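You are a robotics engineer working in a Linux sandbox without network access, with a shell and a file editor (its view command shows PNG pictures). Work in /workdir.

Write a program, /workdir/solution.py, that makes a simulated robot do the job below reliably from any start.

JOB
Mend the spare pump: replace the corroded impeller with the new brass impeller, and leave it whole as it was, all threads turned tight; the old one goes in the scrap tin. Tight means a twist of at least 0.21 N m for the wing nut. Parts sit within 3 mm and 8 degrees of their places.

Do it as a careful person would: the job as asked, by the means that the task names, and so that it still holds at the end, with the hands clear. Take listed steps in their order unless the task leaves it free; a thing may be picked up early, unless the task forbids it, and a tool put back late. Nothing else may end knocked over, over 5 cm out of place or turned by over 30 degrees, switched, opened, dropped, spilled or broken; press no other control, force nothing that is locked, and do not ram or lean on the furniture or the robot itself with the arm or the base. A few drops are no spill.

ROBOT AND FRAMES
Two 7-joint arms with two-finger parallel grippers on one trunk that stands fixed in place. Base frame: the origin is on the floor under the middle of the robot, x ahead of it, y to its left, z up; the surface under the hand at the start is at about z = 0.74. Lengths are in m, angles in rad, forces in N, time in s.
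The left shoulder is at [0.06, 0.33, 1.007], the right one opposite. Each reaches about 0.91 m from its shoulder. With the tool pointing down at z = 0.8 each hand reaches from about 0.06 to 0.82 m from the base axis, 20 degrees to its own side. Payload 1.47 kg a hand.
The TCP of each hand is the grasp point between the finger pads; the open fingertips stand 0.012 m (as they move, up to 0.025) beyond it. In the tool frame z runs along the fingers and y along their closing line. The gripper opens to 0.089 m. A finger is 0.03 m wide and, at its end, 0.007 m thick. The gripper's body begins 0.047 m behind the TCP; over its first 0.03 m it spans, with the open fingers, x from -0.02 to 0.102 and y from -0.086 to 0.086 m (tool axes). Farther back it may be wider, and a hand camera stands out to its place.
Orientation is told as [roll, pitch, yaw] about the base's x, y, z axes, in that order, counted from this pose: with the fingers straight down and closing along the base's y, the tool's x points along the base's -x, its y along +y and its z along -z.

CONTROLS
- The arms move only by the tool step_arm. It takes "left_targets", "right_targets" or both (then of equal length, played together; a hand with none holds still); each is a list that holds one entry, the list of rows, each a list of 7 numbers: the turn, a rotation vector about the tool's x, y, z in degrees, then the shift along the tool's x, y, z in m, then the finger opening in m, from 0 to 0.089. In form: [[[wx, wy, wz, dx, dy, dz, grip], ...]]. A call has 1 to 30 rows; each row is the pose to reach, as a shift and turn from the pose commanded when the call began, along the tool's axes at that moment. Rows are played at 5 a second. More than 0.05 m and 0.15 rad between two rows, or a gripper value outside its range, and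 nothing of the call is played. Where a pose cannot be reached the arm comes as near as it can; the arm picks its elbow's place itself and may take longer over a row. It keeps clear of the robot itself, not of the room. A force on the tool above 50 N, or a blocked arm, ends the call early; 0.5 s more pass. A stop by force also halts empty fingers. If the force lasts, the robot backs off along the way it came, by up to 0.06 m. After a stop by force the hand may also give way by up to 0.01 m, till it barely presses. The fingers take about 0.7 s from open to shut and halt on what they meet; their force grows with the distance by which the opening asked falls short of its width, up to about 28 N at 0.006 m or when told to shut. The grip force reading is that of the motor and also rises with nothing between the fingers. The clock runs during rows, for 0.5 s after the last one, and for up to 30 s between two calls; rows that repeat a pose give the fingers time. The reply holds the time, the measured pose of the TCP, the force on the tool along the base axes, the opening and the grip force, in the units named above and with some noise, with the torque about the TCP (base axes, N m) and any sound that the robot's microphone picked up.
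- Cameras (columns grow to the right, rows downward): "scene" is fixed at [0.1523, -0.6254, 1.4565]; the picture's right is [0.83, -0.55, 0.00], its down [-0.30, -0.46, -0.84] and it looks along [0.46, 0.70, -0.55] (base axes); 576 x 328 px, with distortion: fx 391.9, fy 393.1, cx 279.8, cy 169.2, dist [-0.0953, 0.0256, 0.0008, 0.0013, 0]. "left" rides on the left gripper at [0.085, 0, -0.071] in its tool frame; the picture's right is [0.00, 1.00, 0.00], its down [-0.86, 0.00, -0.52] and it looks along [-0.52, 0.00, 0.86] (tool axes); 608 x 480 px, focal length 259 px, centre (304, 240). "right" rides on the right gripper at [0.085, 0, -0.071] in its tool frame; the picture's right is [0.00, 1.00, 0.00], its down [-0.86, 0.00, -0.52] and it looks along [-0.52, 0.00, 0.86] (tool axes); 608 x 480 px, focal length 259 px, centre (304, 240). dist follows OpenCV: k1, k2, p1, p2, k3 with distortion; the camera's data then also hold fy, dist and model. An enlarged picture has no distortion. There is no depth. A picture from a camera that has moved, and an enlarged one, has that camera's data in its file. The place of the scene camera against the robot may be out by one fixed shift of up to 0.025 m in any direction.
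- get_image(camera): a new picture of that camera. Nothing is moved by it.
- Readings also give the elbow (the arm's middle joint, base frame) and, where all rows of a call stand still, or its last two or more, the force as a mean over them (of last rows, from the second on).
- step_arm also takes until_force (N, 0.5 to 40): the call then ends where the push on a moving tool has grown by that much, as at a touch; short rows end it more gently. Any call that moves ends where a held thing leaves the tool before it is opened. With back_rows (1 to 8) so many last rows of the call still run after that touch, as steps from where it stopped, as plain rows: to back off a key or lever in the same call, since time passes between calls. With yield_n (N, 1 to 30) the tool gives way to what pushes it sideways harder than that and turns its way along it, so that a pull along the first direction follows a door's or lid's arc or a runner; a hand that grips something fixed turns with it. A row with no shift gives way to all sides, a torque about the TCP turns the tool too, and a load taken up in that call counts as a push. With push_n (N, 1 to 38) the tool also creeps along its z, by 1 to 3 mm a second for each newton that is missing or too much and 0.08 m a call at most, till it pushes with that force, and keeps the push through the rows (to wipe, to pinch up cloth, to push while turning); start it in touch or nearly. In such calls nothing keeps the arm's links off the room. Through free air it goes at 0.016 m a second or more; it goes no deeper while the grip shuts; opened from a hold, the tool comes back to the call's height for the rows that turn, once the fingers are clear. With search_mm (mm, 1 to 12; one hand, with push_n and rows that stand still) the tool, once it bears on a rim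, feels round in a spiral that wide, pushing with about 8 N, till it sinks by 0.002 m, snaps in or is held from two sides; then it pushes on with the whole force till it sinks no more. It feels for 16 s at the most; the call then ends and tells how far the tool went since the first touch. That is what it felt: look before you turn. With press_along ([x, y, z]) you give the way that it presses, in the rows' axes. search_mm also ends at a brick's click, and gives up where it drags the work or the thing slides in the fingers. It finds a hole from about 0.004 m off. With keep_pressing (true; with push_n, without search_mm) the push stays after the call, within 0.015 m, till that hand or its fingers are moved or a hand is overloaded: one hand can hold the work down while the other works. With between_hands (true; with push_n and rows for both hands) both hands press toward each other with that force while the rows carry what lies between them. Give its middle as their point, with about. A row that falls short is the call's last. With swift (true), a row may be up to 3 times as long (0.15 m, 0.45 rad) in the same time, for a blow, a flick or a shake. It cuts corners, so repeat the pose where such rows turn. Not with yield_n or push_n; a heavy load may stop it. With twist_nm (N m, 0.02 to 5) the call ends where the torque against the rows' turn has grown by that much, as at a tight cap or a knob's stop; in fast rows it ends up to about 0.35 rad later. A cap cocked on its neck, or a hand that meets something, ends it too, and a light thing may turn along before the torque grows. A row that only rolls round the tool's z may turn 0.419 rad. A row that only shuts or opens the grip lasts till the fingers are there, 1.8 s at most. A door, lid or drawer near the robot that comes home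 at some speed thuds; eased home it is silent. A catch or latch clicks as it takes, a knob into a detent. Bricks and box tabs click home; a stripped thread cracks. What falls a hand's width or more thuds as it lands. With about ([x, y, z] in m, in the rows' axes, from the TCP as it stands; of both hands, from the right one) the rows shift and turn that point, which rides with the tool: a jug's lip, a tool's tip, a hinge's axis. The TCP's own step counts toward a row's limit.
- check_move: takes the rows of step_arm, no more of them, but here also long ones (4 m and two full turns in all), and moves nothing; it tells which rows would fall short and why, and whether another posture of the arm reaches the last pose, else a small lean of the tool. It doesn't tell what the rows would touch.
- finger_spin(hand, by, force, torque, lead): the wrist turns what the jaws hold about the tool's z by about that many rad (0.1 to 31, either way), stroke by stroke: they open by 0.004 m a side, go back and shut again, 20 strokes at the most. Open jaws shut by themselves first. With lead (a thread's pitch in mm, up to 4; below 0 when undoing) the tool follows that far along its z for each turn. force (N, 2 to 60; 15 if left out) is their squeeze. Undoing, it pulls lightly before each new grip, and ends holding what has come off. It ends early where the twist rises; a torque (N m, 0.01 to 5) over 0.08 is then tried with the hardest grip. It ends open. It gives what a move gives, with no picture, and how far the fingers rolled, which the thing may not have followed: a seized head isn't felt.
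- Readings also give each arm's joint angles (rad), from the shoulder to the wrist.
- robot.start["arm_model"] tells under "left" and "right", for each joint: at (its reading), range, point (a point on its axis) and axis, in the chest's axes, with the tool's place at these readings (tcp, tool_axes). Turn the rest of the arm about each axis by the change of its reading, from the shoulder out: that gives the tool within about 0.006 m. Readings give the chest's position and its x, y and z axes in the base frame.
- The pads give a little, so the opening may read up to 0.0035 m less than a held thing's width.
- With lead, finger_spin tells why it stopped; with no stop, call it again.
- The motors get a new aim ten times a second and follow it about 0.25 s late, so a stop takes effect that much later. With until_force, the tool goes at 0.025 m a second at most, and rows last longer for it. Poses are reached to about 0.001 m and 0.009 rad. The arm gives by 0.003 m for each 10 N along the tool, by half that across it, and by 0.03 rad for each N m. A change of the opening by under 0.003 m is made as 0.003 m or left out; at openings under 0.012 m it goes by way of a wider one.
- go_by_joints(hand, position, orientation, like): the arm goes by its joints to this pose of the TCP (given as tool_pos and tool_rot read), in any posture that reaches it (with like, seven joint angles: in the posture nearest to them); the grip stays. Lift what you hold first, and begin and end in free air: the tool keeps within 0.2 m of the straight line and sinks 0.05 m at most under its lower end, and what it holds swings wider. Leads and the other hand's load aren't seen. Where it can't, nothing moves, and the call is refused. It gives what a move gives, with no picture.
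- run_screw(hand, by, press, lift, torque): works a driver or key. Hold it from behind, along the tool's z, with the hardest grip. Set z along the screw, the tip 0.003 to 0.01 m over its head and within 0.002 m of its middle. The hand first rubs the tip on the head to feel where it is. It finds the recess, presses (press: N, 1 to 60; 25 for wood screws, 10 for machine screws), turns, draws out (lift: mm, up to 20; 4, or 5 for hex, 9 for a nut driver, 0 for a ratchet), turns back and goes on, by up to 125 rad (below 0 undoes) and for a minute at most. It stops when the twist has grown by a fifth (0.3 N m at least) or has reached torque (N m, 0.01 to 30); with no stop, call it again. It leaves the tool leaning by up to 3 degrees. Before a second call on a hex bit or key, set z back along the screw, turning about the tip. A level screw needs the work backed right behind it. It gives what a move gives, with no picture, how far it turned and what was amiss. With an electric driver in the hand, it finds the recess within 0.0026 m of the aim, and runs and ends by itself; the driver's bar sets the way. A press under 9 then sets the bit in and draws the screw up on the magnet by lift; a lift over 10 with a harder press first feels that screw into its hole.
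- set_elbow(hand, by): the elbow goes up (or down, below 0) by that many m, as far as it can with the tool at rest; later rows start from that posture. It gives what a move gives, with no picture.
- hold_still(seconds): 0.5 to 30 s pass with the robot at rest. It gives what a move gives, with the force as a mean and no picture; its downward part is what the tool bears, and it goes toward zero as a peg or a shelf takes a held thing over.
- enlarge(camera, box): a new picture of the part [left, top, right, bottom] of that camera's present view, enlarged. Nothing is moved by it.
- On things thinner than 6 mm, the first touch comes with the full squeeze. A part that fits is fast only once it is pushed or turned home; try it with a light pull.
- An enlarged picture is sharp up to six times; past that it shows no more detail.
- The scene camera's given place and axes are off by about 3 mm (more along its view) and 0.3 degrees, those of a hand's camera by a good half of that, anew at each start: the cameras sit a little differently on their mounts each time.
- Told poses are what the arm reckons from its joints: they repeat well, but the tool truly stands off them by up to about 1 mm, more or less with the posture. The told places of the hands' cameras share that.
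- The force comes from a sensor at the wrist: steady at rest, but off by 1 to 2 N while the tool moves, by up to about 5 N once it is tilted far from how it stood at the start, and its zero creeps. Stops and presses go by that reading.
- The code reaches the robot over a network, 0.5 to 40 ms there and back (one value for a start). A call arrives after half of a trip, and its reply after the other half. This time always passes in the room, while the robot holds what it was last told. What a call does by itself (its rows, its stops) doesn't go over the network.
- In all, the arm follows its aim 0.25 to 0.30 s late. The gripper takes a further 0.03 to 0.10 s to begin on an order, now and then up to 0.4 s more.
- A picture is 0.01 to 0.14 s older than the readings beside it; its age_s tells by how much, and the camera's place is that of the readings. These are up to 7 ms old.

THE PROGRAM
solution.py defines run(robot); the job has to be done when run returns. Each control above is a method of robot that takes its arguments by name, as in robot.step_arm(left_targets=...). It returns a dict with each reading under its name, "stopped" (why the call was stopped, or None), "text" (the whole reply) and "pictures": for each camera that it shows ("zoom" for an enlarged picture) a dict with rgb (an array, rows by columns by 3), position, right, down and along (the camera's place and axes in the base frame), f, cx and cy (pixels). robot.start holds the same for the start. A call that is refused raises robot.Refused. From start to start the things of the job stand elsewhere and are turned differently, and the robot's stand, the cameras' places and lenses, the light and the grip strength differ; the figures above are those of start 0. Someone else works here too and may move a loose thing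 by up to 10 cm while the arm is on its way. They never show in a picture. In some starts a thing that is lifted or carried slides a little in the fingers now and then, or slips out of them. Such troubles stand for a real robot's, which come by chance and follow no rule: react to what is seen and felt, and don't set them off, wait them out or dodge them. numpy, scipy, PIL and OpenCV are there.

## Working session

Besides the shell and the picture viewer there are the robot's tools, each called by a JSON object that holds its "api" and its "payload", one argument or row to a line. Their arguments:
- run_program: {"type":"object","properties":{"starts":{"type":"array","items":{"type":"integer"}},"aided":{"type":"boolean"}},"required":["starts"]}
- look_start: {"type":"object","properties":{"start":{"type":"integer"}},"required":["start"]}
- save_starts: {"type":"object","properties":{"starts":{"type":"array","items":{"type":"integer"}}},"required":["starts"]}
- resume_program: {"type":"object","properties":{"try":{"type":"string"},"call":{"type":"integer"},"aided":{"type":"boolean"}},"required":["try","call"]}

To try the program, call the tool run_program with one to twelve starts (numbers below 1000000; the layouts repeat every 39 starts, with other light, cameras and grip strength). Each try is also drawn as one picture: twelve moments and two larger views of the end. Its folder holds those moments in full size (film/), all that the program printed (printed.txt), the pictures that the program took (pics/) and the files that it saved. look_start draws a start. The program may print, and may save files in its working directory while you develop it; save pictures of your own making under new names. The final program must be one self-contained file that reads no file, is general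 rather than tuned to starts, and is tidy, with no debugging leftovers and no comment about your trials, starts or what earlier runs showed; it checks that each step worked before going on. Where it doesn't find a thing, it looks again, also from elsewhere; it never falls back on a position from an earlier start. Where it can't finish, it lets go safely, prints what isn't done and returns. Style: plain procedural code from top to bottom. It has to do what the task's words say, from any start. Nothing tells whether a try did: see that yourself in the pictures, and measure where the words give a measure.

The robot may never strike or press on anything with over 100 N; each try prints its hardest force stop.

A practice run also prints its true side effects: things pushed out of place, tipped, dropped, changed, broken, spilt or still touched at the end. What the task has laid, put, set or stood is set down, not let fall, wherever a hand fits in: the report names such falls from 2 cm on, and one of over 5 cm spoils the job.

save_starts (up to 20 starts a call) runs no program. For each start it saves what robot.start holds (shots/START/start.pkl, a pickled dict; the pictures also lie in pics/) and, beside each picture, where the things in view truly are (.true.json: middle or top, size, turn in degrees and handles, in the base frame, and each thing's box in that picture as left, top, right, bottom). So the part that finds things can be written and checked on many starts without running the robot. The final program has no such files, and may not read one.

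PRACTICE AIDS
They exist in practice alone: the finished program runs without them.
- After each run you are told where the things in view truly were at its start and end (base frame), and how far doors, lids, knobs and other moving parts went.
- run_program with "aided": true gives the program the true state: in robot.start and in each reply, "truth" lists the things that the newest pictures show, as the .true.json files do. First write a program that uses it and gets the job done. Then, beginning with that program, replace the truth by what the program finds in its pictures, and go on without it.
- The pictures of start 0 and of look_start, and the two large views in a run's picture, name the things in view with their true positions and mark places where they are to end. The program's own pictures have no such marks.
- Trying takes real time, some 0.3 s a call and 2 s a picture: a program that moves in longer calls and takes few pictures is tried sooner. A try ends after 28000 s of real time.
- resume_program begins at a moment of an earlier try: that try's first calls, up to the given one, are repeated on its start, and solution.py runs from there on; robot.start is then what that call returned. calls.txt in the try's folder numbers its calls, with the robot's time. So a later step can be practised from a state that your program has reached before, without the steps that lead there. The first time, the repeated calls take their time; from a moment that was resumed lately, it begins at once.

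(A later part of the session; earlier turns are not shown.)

{"api": "run_program", "payload": {
  "starts": [2,6,7,11,12,14,18,20,23,31,32,37],
  "aided": true
}}

```text
start 2: the program ran to its end; ended at 24 s after 17 calls; force stops 0; side effects: none; picture: runs/013_start2/film.png
truly, at the start (base frame, m): brass impeller middle [0.473, 0.235, 0.754], turned 75.0 degrees; pump cover middle [0.618, 0.2, 0.886], turned -90.0 degrees; wing nut middle [0.568, 0.2, 0.884], turned -90.0 degrees; wing nut middle [0.661, 0.146, 0.884], turned -90.0 degrees; wing nut middle [0.661, 0.254, 0.884], turned -90.0 degrees; scrap tin top [0.431, 0.055, 0.744], turned -71.0 degrees
truly, at the end (base frame, m): brass impeller middle [0.473, 0.235, 0.754], turned 75.0 degrees; pump cover middle [0.618, 0.2, 0.886], turned -90.0 degrees; wing nut middle [0.568, 0.2, 0.884], turned -90.0 degrees; wing nut middle [0.661, 0.146, 0.884], turned -90.0 degrees; wing nut middle [0.661, 0.254, 0.884], turned -90.0 degrees; scrap tin top [0.431, 0.055, 0.744], turned -71.0 degrees; scrap tin middle [0.431, 0.055, 0.757], turned -71.0 degrees
survey [ 4.4990e-01  1.1900e-01  1.0994e+00  0.0000e+00 -0.0000e+00 -1.0000e-03] [-0.0001 -0.001  -0.0006  0.     -0.     -0.001 ] [-1.346, -0.86, 1.101, 1.635, 0.787, 1.874, 2.997] 4.5
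easy -2.7261627027277266
pump0 [ 5.9550e-01  2.7870e-01  9.5000e-01  1.0000e-03  2.6000e-03 -4.2952e+00] [-0.0001  0.001   0.      0.001   0.0026  0.001 ] [-2.199, -0.368, 2.154, 1.728, 0.325, 1.223, -1.283] 12.1
pump1 [ 5.525e-01  1.659e-01  9.500e-01 -9.000e-04 -4.000e-04 -2.725e+00] [ 0.0003  0.0002  0.     -0.0009 -0.0004  0.0012] [-1.726, -0.422, 1.866, 1.806, 0.431, 1.236, 0.431] 15.2
pumpfull [ 5.525e-01  1.659e-01  9.500e-01 -9.000e-04 -4.000e-04 -2.725e+00] [ 0.0003  0.0002  0.     -0.0009 -0.0004  0.0012] [-1.726, -0.422, 1.866, 1.806, 0.431, 1.236, 0.431] 15.2
pump2 [ 0.6641  0.1228  0.9492  0.0038  0.0038 -1.159 ] [-0.0001  0.0006 -0.0008  0.0038  0.0038 -0.0028] [-2.199, -0.942, 1.92, 1.105, 0.859, 1.592, 1.93] 18.5
brass impeller full [ 3.9040e-01  2.5450e-01  9.5020e-01  1.1000e-03 -4.3000e-03 -3.3672e+00] [ 0.0002  0.0005  0.0002  0.0011 -0.0043  0.0003] [-0.634, -0.632, 0.724, 2.433, 0.426, 1.236, -0.384] 22.5
brass impeller [ 3.9040e-01  2.5450e-01  9.5020e-01  1.1000e-03 -4.3000e-03 -3.3672e+00] [ 0.0002  0.0005  0.0002  0.0011 -0.0043  0.0003] [-0.634, -0.632, 0.724, 2.433, 0.426, 1.236, -0.384] 22.5
scrap tin full [ 3.6220e-01  1.0580e-01  9.4960e-01  4.0000e-04 -2.8000e-03 -3.7802e+00] [-0.0005  0.0002 -0.0004  0.0004 -0.0028 -0.0008] [-0.457, -0.583, 0.935, 2.318, 0.487, 1.236, -0.421] 24.1
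scrap tin [ 3.6220e-01  1.0580e-01  9.4960e-01  4.0000e-04 -2.8000e-03 -3.7802e+00] [-0.0005  0.0002 -0.0004  0.0004 -0.0028 -0.0008] [-0.457, -0.583, 0.935, 2.318, 0.487, 1.236, -0.421] 24.1

start 6: the program ran to its end; ended at 22 s after 17 calls; force stops 0; side effects: none; picture: runs/013_start6/film.png
truly, at the start (base frame, m): brass impeller middle [0.469, 0.058, 0.754], turned 92.0 degrees; pump cover middle [0.668, 0.1, 0.886], turned -90.0 degrees; wing nut middle [0.618, 0.1, 0.884], turned -90.0 degrees; wing nut middle [0.711, 0.046, 0.884], turned -90.0 degrees; wing nut middle [0.711, 0.154, 0.884], turned -90.0 degrees; scrap tin top [0.589, -0.103, 0.744], turned -101.0 degrees; scrap tin middle [0.589, -0.103, 0.757], turned -101.0 degrees
truly, at the end (base frame, m): brass impeller middle [0.469, 0.058, 0.754], turned 92.0 degrees; pump cover middle [0.668, 0.1, 0.886], turned -90.0 degrees; wing nut middle [0.618, 0.1, 0.884], turned -90.0 degrees; wing nut middle [0.711, 0.046, 0.884], turned -90.0 degrees; wing nut middle [0.711, 0.154, 0.884], turned -90.0 degrees; scrap tin top [0.589, -0.103, 0.744], turned -101.0 degrees; scrap tin middle [0.589, -0.103, 0.757], turned -101.0 degrees
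survey [ 4.5020e-01  1.2000e-01  1.0996e+00  1.0000e-03  3.0000e-03 -2.0000e-03] [ 0.0002  0.     -0.0004  0.001   0.003  -0.002 ] [1.379, -0.147, -0.805, 1.695, -0.106, 1.553, -2.56] 3.6
easy 2.696361298340908
pump0 [7.162e-01 1.771e-01 9.500e-01 2.700e-03 9.000e-04 1.126e+00] [-0.0004  0.0003  0.      0.0027  0.0009 -0.0004] [0.546, 0.941, -0.803, 0.778, 0.618, 1.597, -2.0] 6.4
pump1 [ 6.027e-01  1.365e-01  9.499e-01 -2.700e-03 -9.000e-04  2.695e+00] [-0.0006 -0.0001 -0.0001 -0.0027 -0.0009 -0.0014] [1.236, 0.74, -1.292, 1.517, 0.717, 1.424, -0.538] 9.7
pumpfull [ 6.027e-01  1.365e-01  9.499e-01 -2.700e-03 -9.000e-04  2.695e+00] [-0.0006 -0.0001 -0.0001 -0.0027 -0.0009 -0.0014] [1.236, 0.74, -1.292, 1.517, 0.717, 1.424, -0.538] 9.7
pump2 [ 6.4310e-01  2.3400e-02  9.4950e-01 -3.1000e-03 -1.8000e-03  4.2672e+00] [-0.0002  0.0001 -0.0005 -0.0031 -0.0018  0.0008] [1.011, 1.042, -1.292, 0.939, 0.99, 1.676, 1.243] 12.9
brass impeller full [ 3.976e-01  1.053e-01  9.497e-01 -8.000e-04  6.000e-04  2.559e+00] [-0.0006  0.0002 -0.0003 -0.0008  0.0006  0.0041] [2.351, 0.661, -1.997, 2.208, 0.621, 1.304, -0.513] 16.4
brass impeller [ 3.976e-01  1.053e-01  9.497e-01 -8.000e-04  6.000e-04  2.559e+00] [-0.0006  0.0002 -0.0003 -0.0008  0.0006  0.0041] [2.351, 0.661, -1.997, 2.208, 0.621, 1.304, -0.513] 16.4
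scrap tin full [ 5.110e-01 -1.361e-01  9.496e-01 -5.300e-03  2.100e-03 -2.735e+00] [ 0.0002  0.0004 -0.0004 -0.0053  0.0021  0.0011] [0.59, 0.07, -0.187, 1.937, 0.01, 1.14, -0.009] 22.3
scrap tin [ 5.110e-01 -1.361e-01  9.496e-01 -5.300e-03  2.100e-03 -2.735e+00] [ 0.0002  0.0004 -0.0004 -0.0053  0.0021  0.0011] [0.59, 0.07, -0.187, 1.937, 0.01, 1.14, -0.009] 22.3

start 7: the program ran to its end; ended at 21 s after 17 calls; force stops 0; side effects: none; picture: runs/013_start7/film.png
truly, at the start (base frame, m): brass impeller middle [0.757, -0.055, 0.754], turned 91.0 degrees; pump cover middle [0.618, 0.1, 0.886], turned -90.0 degrees; shaft cap middle [0.63, 0.1, 0.888], turned -90.0 degrees; wing nut middle [0.568, 0.1, 0.884], turned -90.0 degrees; wing nut middle [0.661, 0.046, 0.884], turned -90.0 degrees; wing nut middle [0.661, 0.154, 0.884], turned -90.0 degrees; scrap tin top [0.486, -0.011, 0.744], turned 36.0 degrees; scrap tin middle [0.486, -0.011, 0.757], turned 36.0 degrees
truly, at the end (base frame, m): pump cover middle [0.618, 0.1, 0.886], turned -90.0 degrees; shaft cap middle [0.63, 0.1, 0.888], turned -90.0 degrees; wing nut middle [0.568, 0.1, 0.884], turned -90.0 degrees; wing nut middle [0.661, 0.154, 0.884], turned -90.0 degrees; corroded impeller middle [0.63, 0.1, 0.866], turned -90.0 degrees; scrap tin top [0.486, -0.011, 0.744], turned 36.0 degrees; scrap tin middle [0.486, -0.011, 0.757], turned 36.0 degrees
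survey [ 0.4501  0.1192  1.1007  0.004   0.003  -0.002 ] [ 0.0001 -0.0008  0.0007  0.004   0.003  -0.002 ] [1.758, -0.244, -1.093, 1.684, -0.216, 1.576, -2.466] 3.5
easy 2.5759560167879583
pump0 [ 0.6756  0.1719  0.9501 -0.0017  0.0011  1.007 ] [ 0.0001  0.0001  0.0001 -0.0017  0.0011  0.001 ] [0.831, 0.833, -1.044, 1.15, 0.696, 1.508, -2.217] 5.9
pump1 [ 5.585e-01  1.459e-01  9.501e-01 -1.100e-03 -1.700e-03  2.579e+00] [ 0.0003  0.0003  0.0001 -0.0011 -0.0017  0.003 ] [1.477, 0.801, -1.545, 1.717, 0.81, 1.449, -0.744] 9.1
pumpfull [ 5.585e-01  1.459e-01  9.501e-01 -1.100e-03 -1.700e-03  2.579e+00] [ 0.0003  0.0003  0.0001 -0.0011 -0.0017  0.003 ] [1.477, 0.801, -1.545, 1.717, 0.81, 1.449, -0.744] 9.1
pump2 [ 5.8430e-01  2.8600e-02  9.5060e-01 -2.1000e-03 -3.4000e-03  4.1472e+00] [-0.0001  0.0004  0.0006 -0.0021 -0.0034  0.0012] [1.337, 1.068, -1.564, 1.325, 1.082, 1.679, 0.993] 12.3
brass impeller full [ 0.6784 -0.0866  0.95    0.     -0.     -2.766 ] [ 0.0005 -0.0004  0.      0.     -0.     -0.0001] [0.571, 0.787, -0.389, 0.92, 0.272, 1.477, -0.113] 18.6
brass impeller [ 0.6784 -0.0866  0.95    0.     -0.     -2.766 ] [ 0.0005 -0.0004  0.      0.     -0.     -0.0001] [0.571, 0.787, -0.389, 0.92, 0.272, 1.477, -0.113] 18.6
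scrap tin full [ 4.176e-01 -6.240e-02  9.501e-01  3.200e-03  2.400e-03 -2.498e+00] [-0.0003 -0.0005  0.0001  0.0032  0.0024  0.0009] [0.935, -0.082, -0.286, 2.105, -0.023, 1.115, 0.016] 20.6
scrap tin [ 4.176e-01 -6.240e-02  9.501e-01  3.200e-03  2.400e-03 -2.498e+00] [-0.0003 -0.0005  0.0001  0.0032  0.0024  0.0009] [0.935, -0.082, -0.286, 2.105, -0.023, 1.115, 0.016] 20.6

start 11: the program ran to its end; ended at 21 s after 17 calls; force stops 0; side effects: none; picture: runs/013_start11/film.png
truly, at the start (base frame, m): brass impeller middle [0.566, 0.229, 0.754], turned -136.0 degrees; pump cover middle [0.668, 0.2, 0.886], turned -90.0 degrees; wing nut middle [0.618, 0.2, 0.884], turned -90.0 degrees; wing nut middle [0.711, 0.146, 0.884], turned -90.0 degrees; wing nut middle [0.711, 0.254, 0.884], turned -90.0 degrees; scrap tin top [0.605, -0.025, 0.744], turned 172.0 degrees; scrap tin middle [0.605, -0.025, 0.757], turned 172.0 degrees
truly, at the end (base frame, m): brass impeller middle [0.566, 0.229, 0.754], turned -136.0 degrees; scrap tin top [0.605, -0.025, 0.744], turned 172.0 degrees; scrap tin middle [0.605, -0.025, 0.757], turned 172.0 degrees
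survey [ 0.4499  0.1197  1.1002  0.002  -0.004  -0.002 ] [-0.0001 -0.0003  0.0002  0.002  -0.004  -0.002 ] [1.251, -0.138, -0.688, 1.7, -0.089, 1.546, -2.574] 3.9
easy 2.8597916402858465
pump0 [ 0.7038  0.2812  0.9506 -0.0014  0.0025  1.292 ] [ 0.0003 -0.0005  0.0006 -0.0014  0.0025  0.0022] [0.524, 0.789, -0.82, 1.075, 0.55, 1.482, -2.028] 6.8
pump1 [ 5.982e-01  2.232e-01  9.501e-01 -4.700e-03 -1.800e-03  2.859e+00] [-0.0001 -0.0005  0.0001 -0.0047 -0.0018 -0.0008] [1.204, 0.641, -1.328, 1.66, 0.641, 1.353, -0.508] 9.9
pumpfull [ 5.982e-01  2.232e-01  9.501e-01 -4.700e-03 -1.800e-03  2.859e+00] [-0.0001 -0.0005  0.0001 -0.0047 -0.0018 -0.0008] [1.204, 0.641, -1.328, 1.66, 0.641, 1.353, -0.508] 9.9
pump2 [ 6.5650e-01  1.1800e-01  9.5020e-01 -3.6000e-03  2.1000e-03  4.4282e+00] [ 0.0003 -0.0004  0.0002 -0.0036  0.0021 -0.0016] [1.004, 0.976, -1.323, 1.147, 0.935, 1.62, 1.204] 13.1
brass impeller full [ 4.831e-01  2.459e-01  9.500e-01 -3.500e-03 -2.400e-03  2.944e+00] [ 0.0004  0.0003  0.     -0.0035 -0.0024 -0.0006] [1.883, 0.564, -1.897, 2.133, 0.565, 1.258, -0.456] 16.1
brass impeller [ 4.831e-01  2.459e-01  9.500e-01 -3.500e-03 -2.400e-03  2.944e+00] [ 0.0004  0.0003  0.     -0.0035 -0.0024 -0.0006] [1.883, 0.564, -1.897, 2.133, 0.565, 1.258, -0.456] 16.1
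scrap tin full [ 5.307e-01 -6.630e-02  9.501e-01 -2.700e-03  8.000e-04 -2.634e+00] [-0.0001  0.0002  0.0001 -0.0027  0.0008 -0.0025] [0.321, 0.234, 0.213, 1.731, -0.054, 1.183, 0.042] 21.1
scrap tin [ 5.307e-01 -6.630e-02  9.501e-01 -2.700e-03  8.000e-04 -2.634e+00] [-0.0001  0.0002  0.0001 -0.0027  0.0008 -0.0025] [0.321, 0.234, 0.213, 1.731, -0.054, 1.183, 0.042] 21.1

start 12: the program ran to its end; ended at 27 s after 18 calls; force stops 0; side effects: none; picture: runs/013_start12/film.png
truly, at the start (base frame, m): brass impeller middle [0.598, 0.413, 0.754], turned -134.0 degrees; pump cover middle [0.618, 0.25, 0.886], turned -90.0 degrees; shaft cap middle [0.63, 0.25, 0.888], turned -90.0 degrees; wing nut middle [0.568, 0.25, 0.884], turned -90.0 degrees; wing nut middle [0.661, 0.196, 0.884], turned -90.0 degrees; wing nut middle [0.661, 0.304, 0.884], turned -90.0 degrees; scrap tin top [0.618, -0.059, 0.744], turned -102.0 degrees
truly, at the end (base frame, m): brass impeller middle [0.598, 0.413, 0.754], turned -134.0 degrees; pump cover middle [0.618, 0.25, 0.886], turned -90.0 degrees; wing nut middle [0.568, 0.25, 0.884], turned -90.0 degrees; wing nut middle [0.661, 0.304, 0.884], turned -90.0 degrees; scrap tin top [0.618, -0.059, 0.744], turned -102.0 degrees; scrap tin middle [0.618, -0.059, 0.757], turned -102.0 degrees
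survey [ 0.4507  0.12    1.0998  0.     -0.002   0.002 ] [ 0.0007  0.     -0.0002  0.     -0.002   0.002 ] [-1.281, -0.763, 1.138, 1.646, 0.702, 1.805, 3.061] 4.8
easy -2.7052443918790505
pump0 [ 5.9420e-01  3.2680e-01  9.5000e-01 -1.0000e-04 -2.2000e-03 -4.2742e+00] [ 0.0001 -0.0002  0.     -0.0001 -0.0022  0.0011] [-2.262, -0.353, 2.131, 1.751, 0.319, 1.213, -1.349] 12.3
pump1 [ 5.527e-01  2.142e-01  9.508e-01 -8.000e-04  1.800e-03 -2.705e+00] [-0.0003  0.0001  0.0008 -0.0008  0.0018  0.0002] [-1.747, -0.361, 1.827, 1.862, 0.375, 1.211, 0.394] 15.5
pumpfull [ 5.527e-01  2.142e-01  9.508e-01 -8.000e-04  1.800e-03 -2.705e+00] [-0.0003  0.0001  0.0008 -0.0008  0.0018  0.0002] [-1.747, -0.361, 1.827, 1.862, 0.375, 1.211, 0.394] 15.5
pump2 [ 0.666   0.1733  0.9496  0.0028  0.0035 -1.134 ] [ 0.0001  0.0003 -0.0004  0.0028  0.0035  0.0012] [-2.211, -0.902, 1.904, 1.204, 0.833, 1.557, 1.855] 18.7
brass impeller full [ 5.136e-01  4.004e-01  9.498e-01 -2.600e-03  3.600e-03 -2.984e+00] [-0.0004  0.0004 -0.0002 -0.0026  0.0036  0.0043] [-1.552, -0.171, 1.333, 2.054, 0.185, 1.138, -0.141] 22.2
brass impeller [ 5.136e-01  4.004e-01  9.498e-01 -2.600e-03  3.600e-03 -2.984e+00] [-0.0004  0.0004 -0.0002 -0.0026  0.0036  0.0043] [-1.552, -0.171, 1.333, 2.054, 0.185, 1.138, -0.141] 22.2
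scrap tin full [ 5.412e-01 -9.580e-02  9.499e-01 -5.400e-03  1.800e-03 -2.684e+00] [-0.0004  0.0003 -0.0001 -0.0054  0.0018  0.0053] [0.314, 0.218, 0.155, 1.749, -0.04, 1.18, 0.024] 27.2
scrap tin [ 5.412e-01 -9.580e-02  9.499e-01 -5.400e-03  1.800e-03 -2.684e+00] [-0.0004  0.0003 -0.0001 -0.0054  0.0018  0.0053] [0.314, 0.218, 0.155, 1.749, -0.04, 1.18, 0.024] 27.2

start 14: the program ran to its end; ended at 28 s after 18 calls; force stops 0; side effects: none; picture: runs/013_start14/film.png
truly, at the start (base frame, m): brass impeller middle [0.507, -0.074, 0.754], turned 123.0 degrees; pump cover middle [0.618, 0.1, 0.886], turned -90.0 degrees; wing nut middle [0.568, 0.1, 0.884], turned -90.0 degrees; wing nut middle [0.661, 0.046, 0.884], turned -90.0 degrees; wing nut middle [0.661, 0.154, 0.884], turned -90.0 degrees; scrap tin top [0.737, -0.251, 0.744], turned -55.0 degrees
truly, at the end (base frame, m): brass impeller middle [0.507, -0.074, 0.754], turned 123.0 degrees; pump cover middle [0.618, 0.1, 0.886], turned -90.0 degrees; shaft cap middle [0.63, 0.1, 0.888], turned -90.0 degrees; wing nut middle [0.568, 0.1, 0.884], turned -90.0 degrees; wing nut middle [0.661, 0.046, 0.884], turned -90.0 degrees; corroded impeller middle [0.63, 0.1, 0.866], turned -90.0 degrees; scrap tin top [0.737, -0.251, 0.744], turned -55.0 degrees; scrap tin middle [0.737, -0.251, 0.757], turned -55.0 degrees
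survey [ 0.4502  0.1195  1.0994  0.002  -0.     -0.002 ] [ 0.0002 -0.0005 -0.0006  0.002  -0.     -0.002 ] [-1.278, -0.763, 1.14, 1.648, 0.7, 1.805, 3.06] 5.3
easy -2.950860215683301
pump0 [ 6.1370e-01  1.8300e-01  9.5000e-01 -4.3000e-03  1.2000e-03 -4.5192e+00] [-0.0001 -0.0005  0.     -0.0043  0.0012  0.0017] [-2.243, -0.459, 2.332, 1.56, 0.347, 1.271, -1.34] 13.2
pump1 [ 5.465e-01  8.420e-02  9.503e-01 -1.800e-03 -1.400e-03 -2.951e+00] [-0.      0.0003  0.0003 -0.0018 -0.0014 -0.0001] [-1.751, -0.469, 2.016, 1.691, 0.443, 1.264, 0.358] 16.4
pumpfull [ 5.465e-01  8.420e-02  9.503e-01 -1.800e-03 -1.400e-03 -2.951e+00] [-0.      0.0003  0.0003 -0.0018 -0.0014 -0.0001] [-1.751, -0.469, 2.016, 1.691, 0.443, 1.264, 0.358] 16.4
pump2 [ 0.6463  0.0172  0.9494  0.0029 -0.0045 -1.382 ] [ 0.0003  0.0006 -0.0006  0.0029 -0.0045 -0.0011] [-2.185, -0.991, 2.014, 0.892, 0.855, 1.632, 1.936] 19.6
brass impeller full [ 4.329e-01 -1.165e-01  9.500e-01  1.000e-04  5.800e-03 -2.620e+00] [-0.0004 -0.0002  0.      0.0001  0.0058  0.0014] [0.471, -0.131, 0.045, 2.161, 0.01, 1.117, -0.01] 25.8
brass impeller [ 4.329e-01 -1.165e-01  9.500e-01  1.000e-04  5.800e-03 -2.620e+00] [-0.0004 -0.0002  0.      0.0001  0.0058  0.0014] [0.471, -0.131, 0.045, 2.161, 0.01, 1.117, -0.01] 25.8
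scrap tin full [ 6.528e-01 -2.613e-01  9.503e-01 -2.100e-03  8.000e-04 -3.024e+00] [ 0.0002 -0.0004  0.0003 -0.0021  0.0008  0.0014] [0.225, 0.438, -0.141, 1.442, 0.061, 1.267, -0.038] 27.9
scrap tin [ 6.528e-01 -2.613e-01  9.503e-01 -2.100e-03  8.000e-04 -3.024e+00] [ 0.0002 -0.0004  0.0003 -0.0021  0.0008  0.0014] [0.225, 0.438, -0.141, 1.442, 0.061, 1.267, -0.038] 27.9

start 18: the program ran to its end; ended at 21 s after 17 calls; force stops 0; side effects: none; picture: runs/013_start18/film.png
truly, at the start (base frame, m): brass impeller middle [0.649, 0.207, 0.754], turned 97.0 degrees; pump cover middle [0.618, 0.05, 0.886], turned -90.0 degrees; shaft cap middle [0.63, 0.05, 0.888], turned -90.0 degrees; wing nut middle [0.568, 0.05, 0.884], turned -90.0 degrees; wing nut middle [0.661, -0.004, 0.884], turned -90.0 degrees; wing nut middle [0.661, 0.104, 0.884], turned -90.0 degrees; scrap tin top [0.562, -0.191, 0.744], turned -57.0 degrees; scrap tin middle [0.562, -0.191, 0.757], turned -57.0 degrees
truly, at the end (base frame, m): brass impeller middle [0.649, 0.207, 0.754], turned 97.0 degrees; pump cover middle [0.618, 0.05, 0.886], turned -90.0 degrees; wing nut middle [0.568, 0.05, 0.884], turned -90.0 degrees; wing nut middle [0.661, 0.104, 0.884], turned -90.0 degrees; scrap tin top [0.562, -0.191, 0.744], turned -57.0 degrees; scrap tin middle [0.562, -0.191, 0.757], turned -57.0 degrees
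survey [ 0.4495  0.121   1.0999  0.003   0.004  -0.002 ] [-0.0005  0.001  -0.0001  0.003   0.004  -0.002 ] [0.785, -0.103, -0.271, 1.696, -0.028, 1.55, -2.628] 3.4
easy 2.6619235689627665
pump0 [ 6.692e-01  1.259e-01  9.500e-01  9.000e-04 -2.700e-03  1.093e+00] [ 0.      0.0005  0.      0.0009 -0.0027  0.0011] [0.552, 0.656, -0.37, 1.134, 0.225, 1.388, -1.838] 5.9
pump1 [ 5.548e-01  8.990e-02  9.499e-01 -9.000e-04 -1.800e-03  2.663e+00] [ 0.0003  0.0007 -0.0001 -0.0009 -0.0018  0.0011] [1.042, 0.326, -0.686, 1.682, 0.218, 1.21, -0.175] 9.1
pumpfull [ 5.548e-01  8.990e-02  9.499e-01 -9.000e-04 -1.800e-03  2.663e+00] [ 0.0003  0.0007 -0.0001 -0.0009 -0.0018  0.0011] [1.042, 0.326, -0.686, 1.682, 0.218, 1.21, -0.175] 9.1
pump2 [ 5.9070e-01 -2.4600e-02  9.4950e-01  1.4000e-03  2.7000e-03  4.2312e+00] [ 0.      0.0008 -0.0005  0.0014  0.0027 -0.0007] [1.056, 0.749, -0.801, 1.14, 0.513, 1.45, 1.428] 12.3
brass impeller full [ 0.5651  0.2252  0.9505 -0.0045  0.003   2.936 ] [-0.0007  0.0008  0.0005 -0.0045  0.003   0.0003] [0.951, 0.211, -0.815, 1.833, 0.171, 1.171, -0.126] 15.1
brass impeller [ 0.5651  0.2252  0.9505 -0.0045  0.003   2.936 ] [-0.0007  0.0008  0.0005 -0.0045  0.003   0.0003] [0.951, 0.211, -0.815, 1.833, 0.171, 1.171, -0.126] 15.1
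scrap tin full [ 4.800e-01 -2.138e-01  9.504e-01  1.400e-03  2.500e-03 -2.873e+00] [-0.     -0.0001  0.0004  0.0014  0.0025 -0.0015] [0.559, -0.119, -0.278, 2.142, -0.035, 1.117, 0.03] 21.1
scrap tin [ 4.800e-01 -2.138e-01  9.504e-01  1.400e-03  2.500e-03 -2.873e+00] [-0.     -0.0001  0.0004  0.0014  0.0025 -0.0015] [0.559, -0.119, -0.278, 2.142, -0.035, 1.117, 0.03] 21.1

start 20: the program ran to its end; ended at 21 s after 17 calls; force stops 0; side effects: none; picture: runs/013_start20/film.png
truly, at the start (base frame, m): brass impeller middle [0.485, -0.121, 0.754], turned 133.0 degrees; pump cover middle [0.618, 0.05, 0.886], turned -90.0 degrees; shaft cap middle [0.63, 0.05, 0.888], turned -90.0 degrees; wing nut middle [0.568, 0.05, 0.884], turned -90.0 degrees; wing nut middle [0.661, -0.004, 0.884], turned -90.0 degrees; wing nut middle [0.661, 0.104, 0.884], turned -90.0 degrees; scrap tin top [0.803, -0.005, 0.744], turned 100.0 degrees
truly, at the end (base frame, m): brass impeller middle [0.485, -0.121, 0.754], turned 133.0 degrees; pump cover middle [0.618, 0.05, 0.886], turned -90.0 degrees; shaft cap middle [0.63, 0.05, 0.888], turned -90.0 degrees; wing nut middle [0.568, 0.05, 0.884], turned -90.0 degrees; wing nut middle [0.661, -0.004, 0.884], turned -90.0 degrees; wing nut middle [0.661, 0.104, 0.884], turned -90.0 degrees; corroded impeller middle [0.63, 0.05, 0.866], turned -90.0 degrees; scrap tin top [0.803, -0.005, 0.744], turned 100.0 degrees; scrap tin middle [0.803, -0.005, 0.757], turned 100.0 degrees; spare pump leaflet middle [0.838, 0.346, 0.873], turned -86.0 degrees
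survey [0.4498 0.12   1.1002 0.     0.002  0.    ] [-0.0002  0.      0.0002  0.      0.002   0.    ] [1.325, -0.143, -0.756, 1.698, -0.098, 1.55, -2.564] 3.5
easy 2.601641338481707
pump0 [ 6.741e-01  1.231e-01  9.503e-01 -1.000e-03 -1.700e-03  1.031e+00] [ 0.0005  0.0001  0.0003 -0.001  -0.0017 -0.0006] [0.766, 0.791, -0.808, 1.068, 0.543, 1.477, -2.035] 6.0
pump1 [ 5.572e-01  9.350e-02  9.503e-01 -3.300e-03 -1.500e-03  2.603e+00] [ 0.0001 -0.0002  0.0003 -0.0033 -0.0015  0.0014] [1.435, 0.623, -1.299, 1.653, 0.618, 1.344, -0.499] 9.2
pumpfull [ 5.572e-01  9.350e-02  9.503e-01 -3.300e-03 -1.500e-03  2.603e+00] [ 0.0001 -0.0002  0.0003 -0.0033 -0.0015  0.0014] [1.435, 0.623, -1.299, 1.653, 0.618, 1.344, -0.499] 9.2
pump2 [ 5.8600e-01 -2.2600e-02  9.5010e-01  5.5000e-03  1.4000e-03  4.1702e+00] [-0.0003  0.0003  0.0001  0.0055  0.0014 -0.0014] [1.248, 0.969, -1.306, 1.141, 0.916, 1.611, 1.204] 12.4
brass impeller full [ 0.4088 -0.1582  0.9496  0.     -0.     -2.688 ] [ 0.0001  0.0003 -0.0004  0.     -0.     -0.0035] [0.36, -0.276, 0.089, 2.302, 0.026, 1.114, -0.019] 18.5
brass impeller [ 0.4088 -0.1582  0.9496  0.     -0.     -2.688 ] [ 0.0001  0.0003 -0.0004  0.     -0.     -0.0035] [0.36, -0.276, 0.089, 2.302, 0.026, 1.114, -0.019] 18.5
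scrap tin full [ 0.7441 -0.0313  0.9504  0.0911 -0.2025 -2.7278] [-0.     -0.0006  0.0004  0.0029 -0.0009  0.0014] [0.382, 0.935, 0.075, 0.688, -0.063, 1.299, 0.017] 21.1
scrap tin [ 0.7441 -0.0313  0.9504  0.0911 -0.2025 -2.7278] [-0.     -0.0006  0.0004  0.0029 -0.0009  0.0014] [0.382, 0.935, 0.075, 0.688, -0.063, 1.299, 0.017] 21.1

start 23: the program ran to its end; ended at 21 s after 17 calls; force stops 0; side effects: none; picture: runs/013_start23/film.png
truly, at the start (base frame, m): brass impeller middle [0.752, 0.165, 0.754], turned -130.0 degrees; pump cover middle [0.618, 0.15, 0.886], turned -90.0 degrees; shaft cap middle [0.63, 0.15, 0.888], turned -90.0 degrees; wing nut middle [0.568, 0.15, 0.884], turned -90.0 degrees; wing nut middle [0.661, 0.096, 0.884], turned -90.0 degrees; wing nut middle [0.661, 0.204, 0.884], turned -90.0 degrees; scrap tin top [0.588, -0.063, 0.744], turned 128.0 degrees
truly, at the end (base frame, m): brass impeller middle [0.752, 0.165, 0.754], turned -130.0 degrees; pump cover middle [0.618, 0.15, 0.886], turned -90.0 degrees; shaft cap middle [0.63, 0.15, 0.888], turned -90.0 degrees; wing nut middle [0.568, 0.15, 0.884], turned -90.0 degrees; wing nut middle [0.661, 0.096, 0.884], turned -90.0 degrees; wing nut middle [0.661, 0.204, 0.884], turned -90.0 degrees; scrap tin top [0.588, -0.063, 0.744], turned 128.0 degrees; scrap tin middle [0.588, -0.063, 0.757], turned 128.0 degrees
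survey [ 0.4498  0.1197  1.1002  0.005   0.004  -0.002 ] [-0.0002 -0.0003  0.0002  0.005   0.004  -0.002 ] [1.548, -0.176, -0.941, 1.691, -0.145, 1.56, -2.527] 3.8
easy 2.7137558088892444
pump0 [ 6.649e-01  2.280e-01  9.492e-01 -1.000e-03  2.600e-03  1.147e+00] [-0.0003  0.0006 -0.0008 -0.001   0.0026  0.0032] [0.827, 0.738, -1.038, 1.309, 0.627, 1.435, -2.166] 6.3
pump1 [ 5.526e-01  1.852e-01  9.495e-01  1.800e-03 -8.000e-04  2.714e+00] [-0.     -0.     -0.0005  0.0018 -0.0008  0.0002] [1.489, 0.726, -1.56, 1.801, 0.74, 1.391, -0.656] 9.5
pumpfull [ 5.526e-01  1.852e-01  9.495e-01  1.800e-03 -8.000e-04  2.714e+00] [-0.     -0.     -0.0005  0.0018 -0.0008  0.0002] [1.489, 0.726, -1.56, 1.801, 0.74, 1.391, -0.656] 9.5
pump2 [5.9400e-01 7.3100e-02 9.4910e-01 2.7000e-03 1.0000e-03 4.2832e+00] [-0.0007  0.0004 -0.0009  0.0027  0.001  -0.0006] [1.314, 1.026, -1.545, 1.395, 1.028, 1.641, 1.049] 12.7
brass impeller full [ 0.6695  0.1853  0.9497  0.     -0.      2.908 ] [ 0.0002  0.0006 -0.0003  0.     -0.      0.0004] [0.923, 0.935, -1.293, 1.201, 0.887, 1.581, -0.424] 15.5
brass impeller [ 0.6695  0.1853  0.9497  0.     -0.      2.908 ] [ 0.0002  0.0006 -0.0003  0.     -0.      0.0004] [0.923, 0.935, -1.293, 1.201, 0.887, 1.581, -0.424] 15.5
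scrap tin full [ 5.118e-01 -1.006e-01  9.495e-01 -2.700e-03  9.000e-04 -2.674e+00] [-0.0004  0.0008 -0.0005 -0.0027  0.0009 -0.0005] [0.403, 0.12, 0.072, 1.874, -0.01, 1.148, 0.01] 21.4
scrap tin [ 5.118e-01 -1.006e-01  9.495e-01 -2.700e-03  9.000e-04 -2.674e+00] [-0.0004  0.0008 -0.0005 -0.0027  0.0009 -0.0005] [0.403, 0.12, 0.072, 1.874, -0.01, 1.148, 0.01] 21.4

start 31: the program ran to its end; ended at 21 s after 17 calls; force stops 0; side effects: none; picture: runs/013_start31/film.png
truly, at the start (base frame, m): brass impeller middle [0.711, -0.075, 0.754], turned -98.0 degrees; pump cover middle [0.668, 0.1, 0.886], turned -90.0 degrees; shaft cap middle [0.68, 0.1, 0.888], turned -90.0 degrees; wing nut middle [0.618, 0.1, 0.884], turned -90.0 degrees; wing nut middle [0.711, 0.046, 0.884], turned -90.0 degrees; wing nut middle [0.711, 0.154, 0.884], turned -90.0 degrees; scrap tin top [0.64, -0.279, 0.744], turned -99.0 degrees
truly, at the end (base frame, m): brass impeller middle [0.711, -0.075, 0.754], turned -98.0 degrees; pump cover middle [0.668, 0.1, 0.886], turned -90.0 degrees; shaft cap middle [0.68, 0.1, 0.888], turned -90.0 degrees; wing nut middle [0.618, 0.1, 0.884], turned -90.0 degrees; wing nut middle [0.711, 0.154, 0.884], turned -90.0 degrees; corroded impeller middle [0.68, 0.1, 0.866], turned -90.0 degrees; scrap tin top [0.64, -0.279, 0.744], turned -99.0 degrees; scrap tin middle [0.64, -0.279, 0.757], turned -99.0 degrees
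survey [ 0.4506  0.12    1.1     0.     -0.003   0.    ] [ 0.0006  0.      0.      0.     -0.003   0.    ] [1.103, -0.122, -0.559, 1.7, -0.066, 1.543, -2.592] 3.4
easy 2.7300362246956977
pump0 [ 0.7141  0.1778  0.9499  0.     -0.      1.157 ] [ 0.0002 -0.0001 -0.0001  0.     -0.     -0.003 ] [0.508, 0.885, -0.651, 0.824, 0.489, 1.55, -1.936] 6.0
pump1 [ 6.021e-01  1.341e-01  9.502e-01 -1.600e-03 -3.700e-03  2.728e+00] [-0.      0.0001  0.0002 -0.0016 -0.0037 -0.002 ] [1.162, 0.607, -1.105, 1.531, 0.553, 1.342, -0.408] 9.1
pumpfull [ 6.021e-01  1.341e-01  9.502e-01 -1.600e-03 -3.700e-03  2.728e+00] [-0.      0.0001  0.0002 -0.0016 -0.0037 -0.002 ] [1.162, 0.607, -1.105, 1.531, 0.553, 1.342, -0.408] 9.1
pump2 [ 6.4570e-01  2.2300e-02  9.4960e-01  2.8000e-03 -1.2000e-03  4.3042e+00] [-0.0002  0.0001 -0.0004  0.0028 -0.0012  0.0041] [0.958, 0.976, -1.11, 0.911, 0.834, 1.621, 1.332] 12.4
brass impeller full [ 6.318e-01 -1.063e-01  9.496e-01 -1.100e-03 -2.600e-03 -2.765e+00] [-0.0001 -0.0003 -0.0004 -0.0011 -0.0026  0.0029] [0.761, 0.56, -0.55, 1.333, 0.288, 1.326, -0.168] 19.1
brass impeller [ 6.318e-01 -1.063e-01  9.496e-01 -1.100e-03 -2.600e-03 -2.765e+00] [-0.0001 -0.0003 -0.0004 -0.0011 -0.0026  0.0029] [0.761, 0.56, -0.55, 1.333, 0.288, 1.326, -0.168] 19.1
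scrap tin full [ 5.553e-01 -2.868e-01  9.501e-01  5.000e-04 -5.000e-03 -3.051e+00] [-0.     -0.0003  0.0001  0.0005 -0.005   0.0025] [0.759, 0.106, -0.7, 1.92, 0.077, 1.136, -0.061] 20.9
scrap tin [ 5.553e-01 -2.868e-01  9.501e-01  5.000e-04 -5.000e-03 -3.051e+00] [-0.     -0.0003  0.0001  0.0005 -0.005   0.0025] [0.759, 0.106, -0.7, 1.92, 0.077, 1.136, -0.061] 20.9

start 32: the program ran to its end; ended at 30 s after 18 calls; force stops 0; side effects: none; picture: runs/013_start32/film.png
truly, at the start (base frame, m): brass impeller middle [0.7, 0.01, 0.754], turned 57.0 degrees; pump cover middle [0.618, 0.15, 0.886], turned -90.0 degrees; wing nut middle [0.568, 0.15, 0.884], turned -90.0 degrees; wing nut middle [0.661, 0.096, 0.884], turned -90.0 degrees; wing nut middle [0.661, 0.204, 0.884], turned -90.0 degrees; scrap tin top [0.407, -0.061, 0.744], turned -138.0 degrees; scrap tin middle [0.407, -0.061, 0.757], turned -138.0 degrees
truly, at the end (base frame, m): brass impeller middle [0.7, 0.01, 0.754], turned 57.0 degrees; pump cover middle [0.618, 0.15, 0.886], turned -90.0 degrees; shaft cap middle [0.63, 0.15, 0.888], turned -90.0 degrees; wing nut middle [0.568, 0.15, 0.884], turned -90.0 degrees; wing nut middle [0.661, 0.096, 0.884], turned -90.0 degrees; wing nut middle [0.661, 0.204, 0.884], turned -90.0 degrees; scrap tin top [0.407, -0.061, 0.744], turned -138.0 degrees; scrap tin middle [0.407, -0.061, 0.757], turned -138.0 degrees
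survey [ 4.4990e-01  1.1920e-01  1.0998e+00  2.0000e-03  1.0000e-03 -0.0000e+00] [-0.0001 -0.0008 -0.0002  0.002   0.001  -0.    ] [-1.279, -0.759, 1.143, 1.642, 0.696, 1.806, 3.065] 5.5
easy -2.8752578540935065
pump0 [ 0.608   0.2327  0.9494  0.     -0.     -4.4472] [ 0.0004  0.0007 -0.0006  0.     -0.     -0.0019] [-2.227, -0.417, 2.244, 1.644, 0.34, 1.246, -1.356] 13.3
pump1 [ 5.487e-01  1.278e-01  9.496e-01 -1.900e-03 -5.000e-04 -2.878e+00] [ 0.0007  0.0001 -0.0004 -0.0019 -0.0005 -0.0027] [-1.747, -0.412, 1.965, 1.77, 0.403, 1.232, 0.374] 16.5
pumpfull [ 5.487e-01  1.278e-01  9.496e-01 -1.900e-03 -5.000e-04 -2.878e+00] [ 0.0007  0.0001 -0.0004 -0.0019 -0.0005 -0.0027] [-1.747, -0.412, 1.965, 1.77, 0.403, 1.232, 0.374] 16.5
pump2 [ 6.517e-01  6.810e-02  9.488e-01  1.200e-03  3.400e-03 -1.309e+00] [-0.0006  0.0001 -0.0012  0.0012  0.0034 -0.0037] [-2.166, -0.942, 1.979, 1.042, 0.836, 1.593, 1.894] 19.7
brass impeller full [ 6.2410e-01  4.7700e-02  9.4970e-01  2.7000e-03  9.0000e-04 -3.6042e+00] [ 0.0001 -0.0004 -0.0003  0.0027  0.0009  0.0011] [-2.166, -0.724, 2.304, 1.201, 0.518, 1.429, -0.262] 23.9
brass impeller [ 6.2410e-01  4.7700e-02  9.4970e-01  2.7000e-03  9.0000e-04 -3.6042e+00] [ 0.0001 -0.0004 -0.0003  0.0027  0.0009  0.0011] [-2.166, -0.724, 2.304, 1.201, 0.518, 1.429, -0.262] 23.9
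scrap tin full [ 3.398e-01 -1.129e-01  9.498e-01  1.900e-03  4.000e-03 -2.482e+00] [-0.      0.0002 -0.0002  0.0019  0.004   0.    ] [0.22, -0.429, 0.389, 2.402, 0.176, 1.148, -0.157] 29.6
scrap tin [ 3.398e-01 -1.129e-01  9.498e-01  1.900e-03  4.000e-03 -2.482e+00] [-0.      0.0002 -0.0002  0.0019  0.004   0.    ] [0.22, -0.429, 0.389, 2.402, 0.176, 1.148, -0.157] 29.6

start 37: the program ran to its end; ended at 23 s after 17 calls; force stops 0; side effects: none; picture: runs/013_start37/film.png
truly, at the start (base frame, m): brass impeller middle [0.763, 0.244, 0.754], turned -165.0 degrees; pump cover middle [0.618, 0.25, 0.886], turned -90.0 degrees; shaft cap middle [0.63, 0.25, 0.888], turned -90.0 degrees; wing nut middle [0.568, 0.25, 0.884], turned -90.0 degrees; wing nut middle [0.661, 0.196, 0.884], turned -90.0 degrees; wing nut middle [0.661, 0.304, 0.884], turned -90.0 degrees; scrap tin top [0.699, -0.036, 0.744], turned -106.0 degrees
truly, at the end (base frame, m): brass impeller middle [0.763, 0.244, 0.754], turned -165.0 degrees; pump cover middle [0.618, 0.25, 0.886], turned -90.0 degrees; shaft cap middle [0.63, 0.25, 0.888], turned -90.0 degrees; wing nut middle [0.568, 0.25, 0.884], turned -90.0 degrees; wing nut middle [0.661, 0.196, 0.884], turned -90.0 degrees; wing nut middle [0.661, 0.304, 0.884], turned -90.0 degrees; scrap tin top [0.699, -0.036, 0.744], turned -106.0 degrees; scrap tin middle [0.699, -0.036, 0.757], turned -106.0 degrees
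survey [ 0.4495  0.1197  1.1004  0.     -0.      0.    ] [-0.0005 -0.0003  0.0004  0.     -0.      0.    ] [1.393, -0.155, -0.812, 1.698, -0.112, 1.552, -2.552] 4.3
easy 2.9074137214995153
pump0 [0.6495 0.3327 0.9495 0.0026 0.0025 1.337 ] [-0.0001 -0.     -0.0005  0.0026  0.0025 -0.0004] [0.714, 0.618, -1.002, 1.456, 0.52, 1.354, -2.119] 7.2
pump1 [ 5.471e-01  2.697e-01  9.496e-01 -3.600e-03 -2.200e-03  2.904e+00] [-0.0003 -0.     -0.0004 -0.0036 -0.0022 -0.0034] [1.445, 0.632, -1.609, 1.904, 0.658, 1.325, -0.597] 10.4
pumpfull [ 5.471e-01  2.697e-01  9.496e-01 -3.600e-03 -2.200e-03  2.904e+00] [-0.0003 -0.     -0.0004 -0.0036 -0.0022 -0.0034] [1.445, 0.632, -1.609, 1.904, 0.658, 1.325, -0.597] 10.4
pump2 [ 6.0960e-01  1.6750e-01  9.5010e-01  1.9000e-03 -5.0000e-04  4.4772e+00] [-0.0006  0.0002  0.0001  0.0019 -0.0005 -0.0002] [1.234, 0.977, -1.553, 1.503, 0.976, 1.593, 1.065] 13.7
brass impeller full [6.784e-01 2.544e-01 9.501e-01 6.000e-04 5.000e-03 3.018e+00] [-0.0002  0.0001  0.0001  0.0006  0.005  -0.0022] [0.812, 0.902, -1.253, 1.218, 0.84, 1.56, -0.414] 16.7
brass impeller [6.784e-01 2.544e-01 9.501e-01 6.000e-04 5.000e-03 3.018e+00] [-0.0002  0.0001  0.0001  0.0006  0.005  -0.0022] [0.812, 0.902, -1.253, 1.218, 0.84, 1.56, -0.414] 16.7
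scrap tin full [ 6.222e-01 -7.110e-02  9.498e-01 -1.900e-03 -3.100e-03 -2.707e+00] [ 0.0004  0.0004 -0.0002 -0.0019 -0.0031  0.0032] [0.429, 0.52, 0.003, 1.312, -0.005, 1.307, 0.0] 22.7
scrap tin [ 6.222e-01 -7.110e-02  9.498e-01 -1.900e-03 -3.100e-03 -2.707e+00] [ 0.0004  0.0004 -0.0002 -0.0019 -0.0031  0.0032] [0.429, 0.52, 0.003, 1.312, -0.005, 1.307, 0.0] 22.7
```

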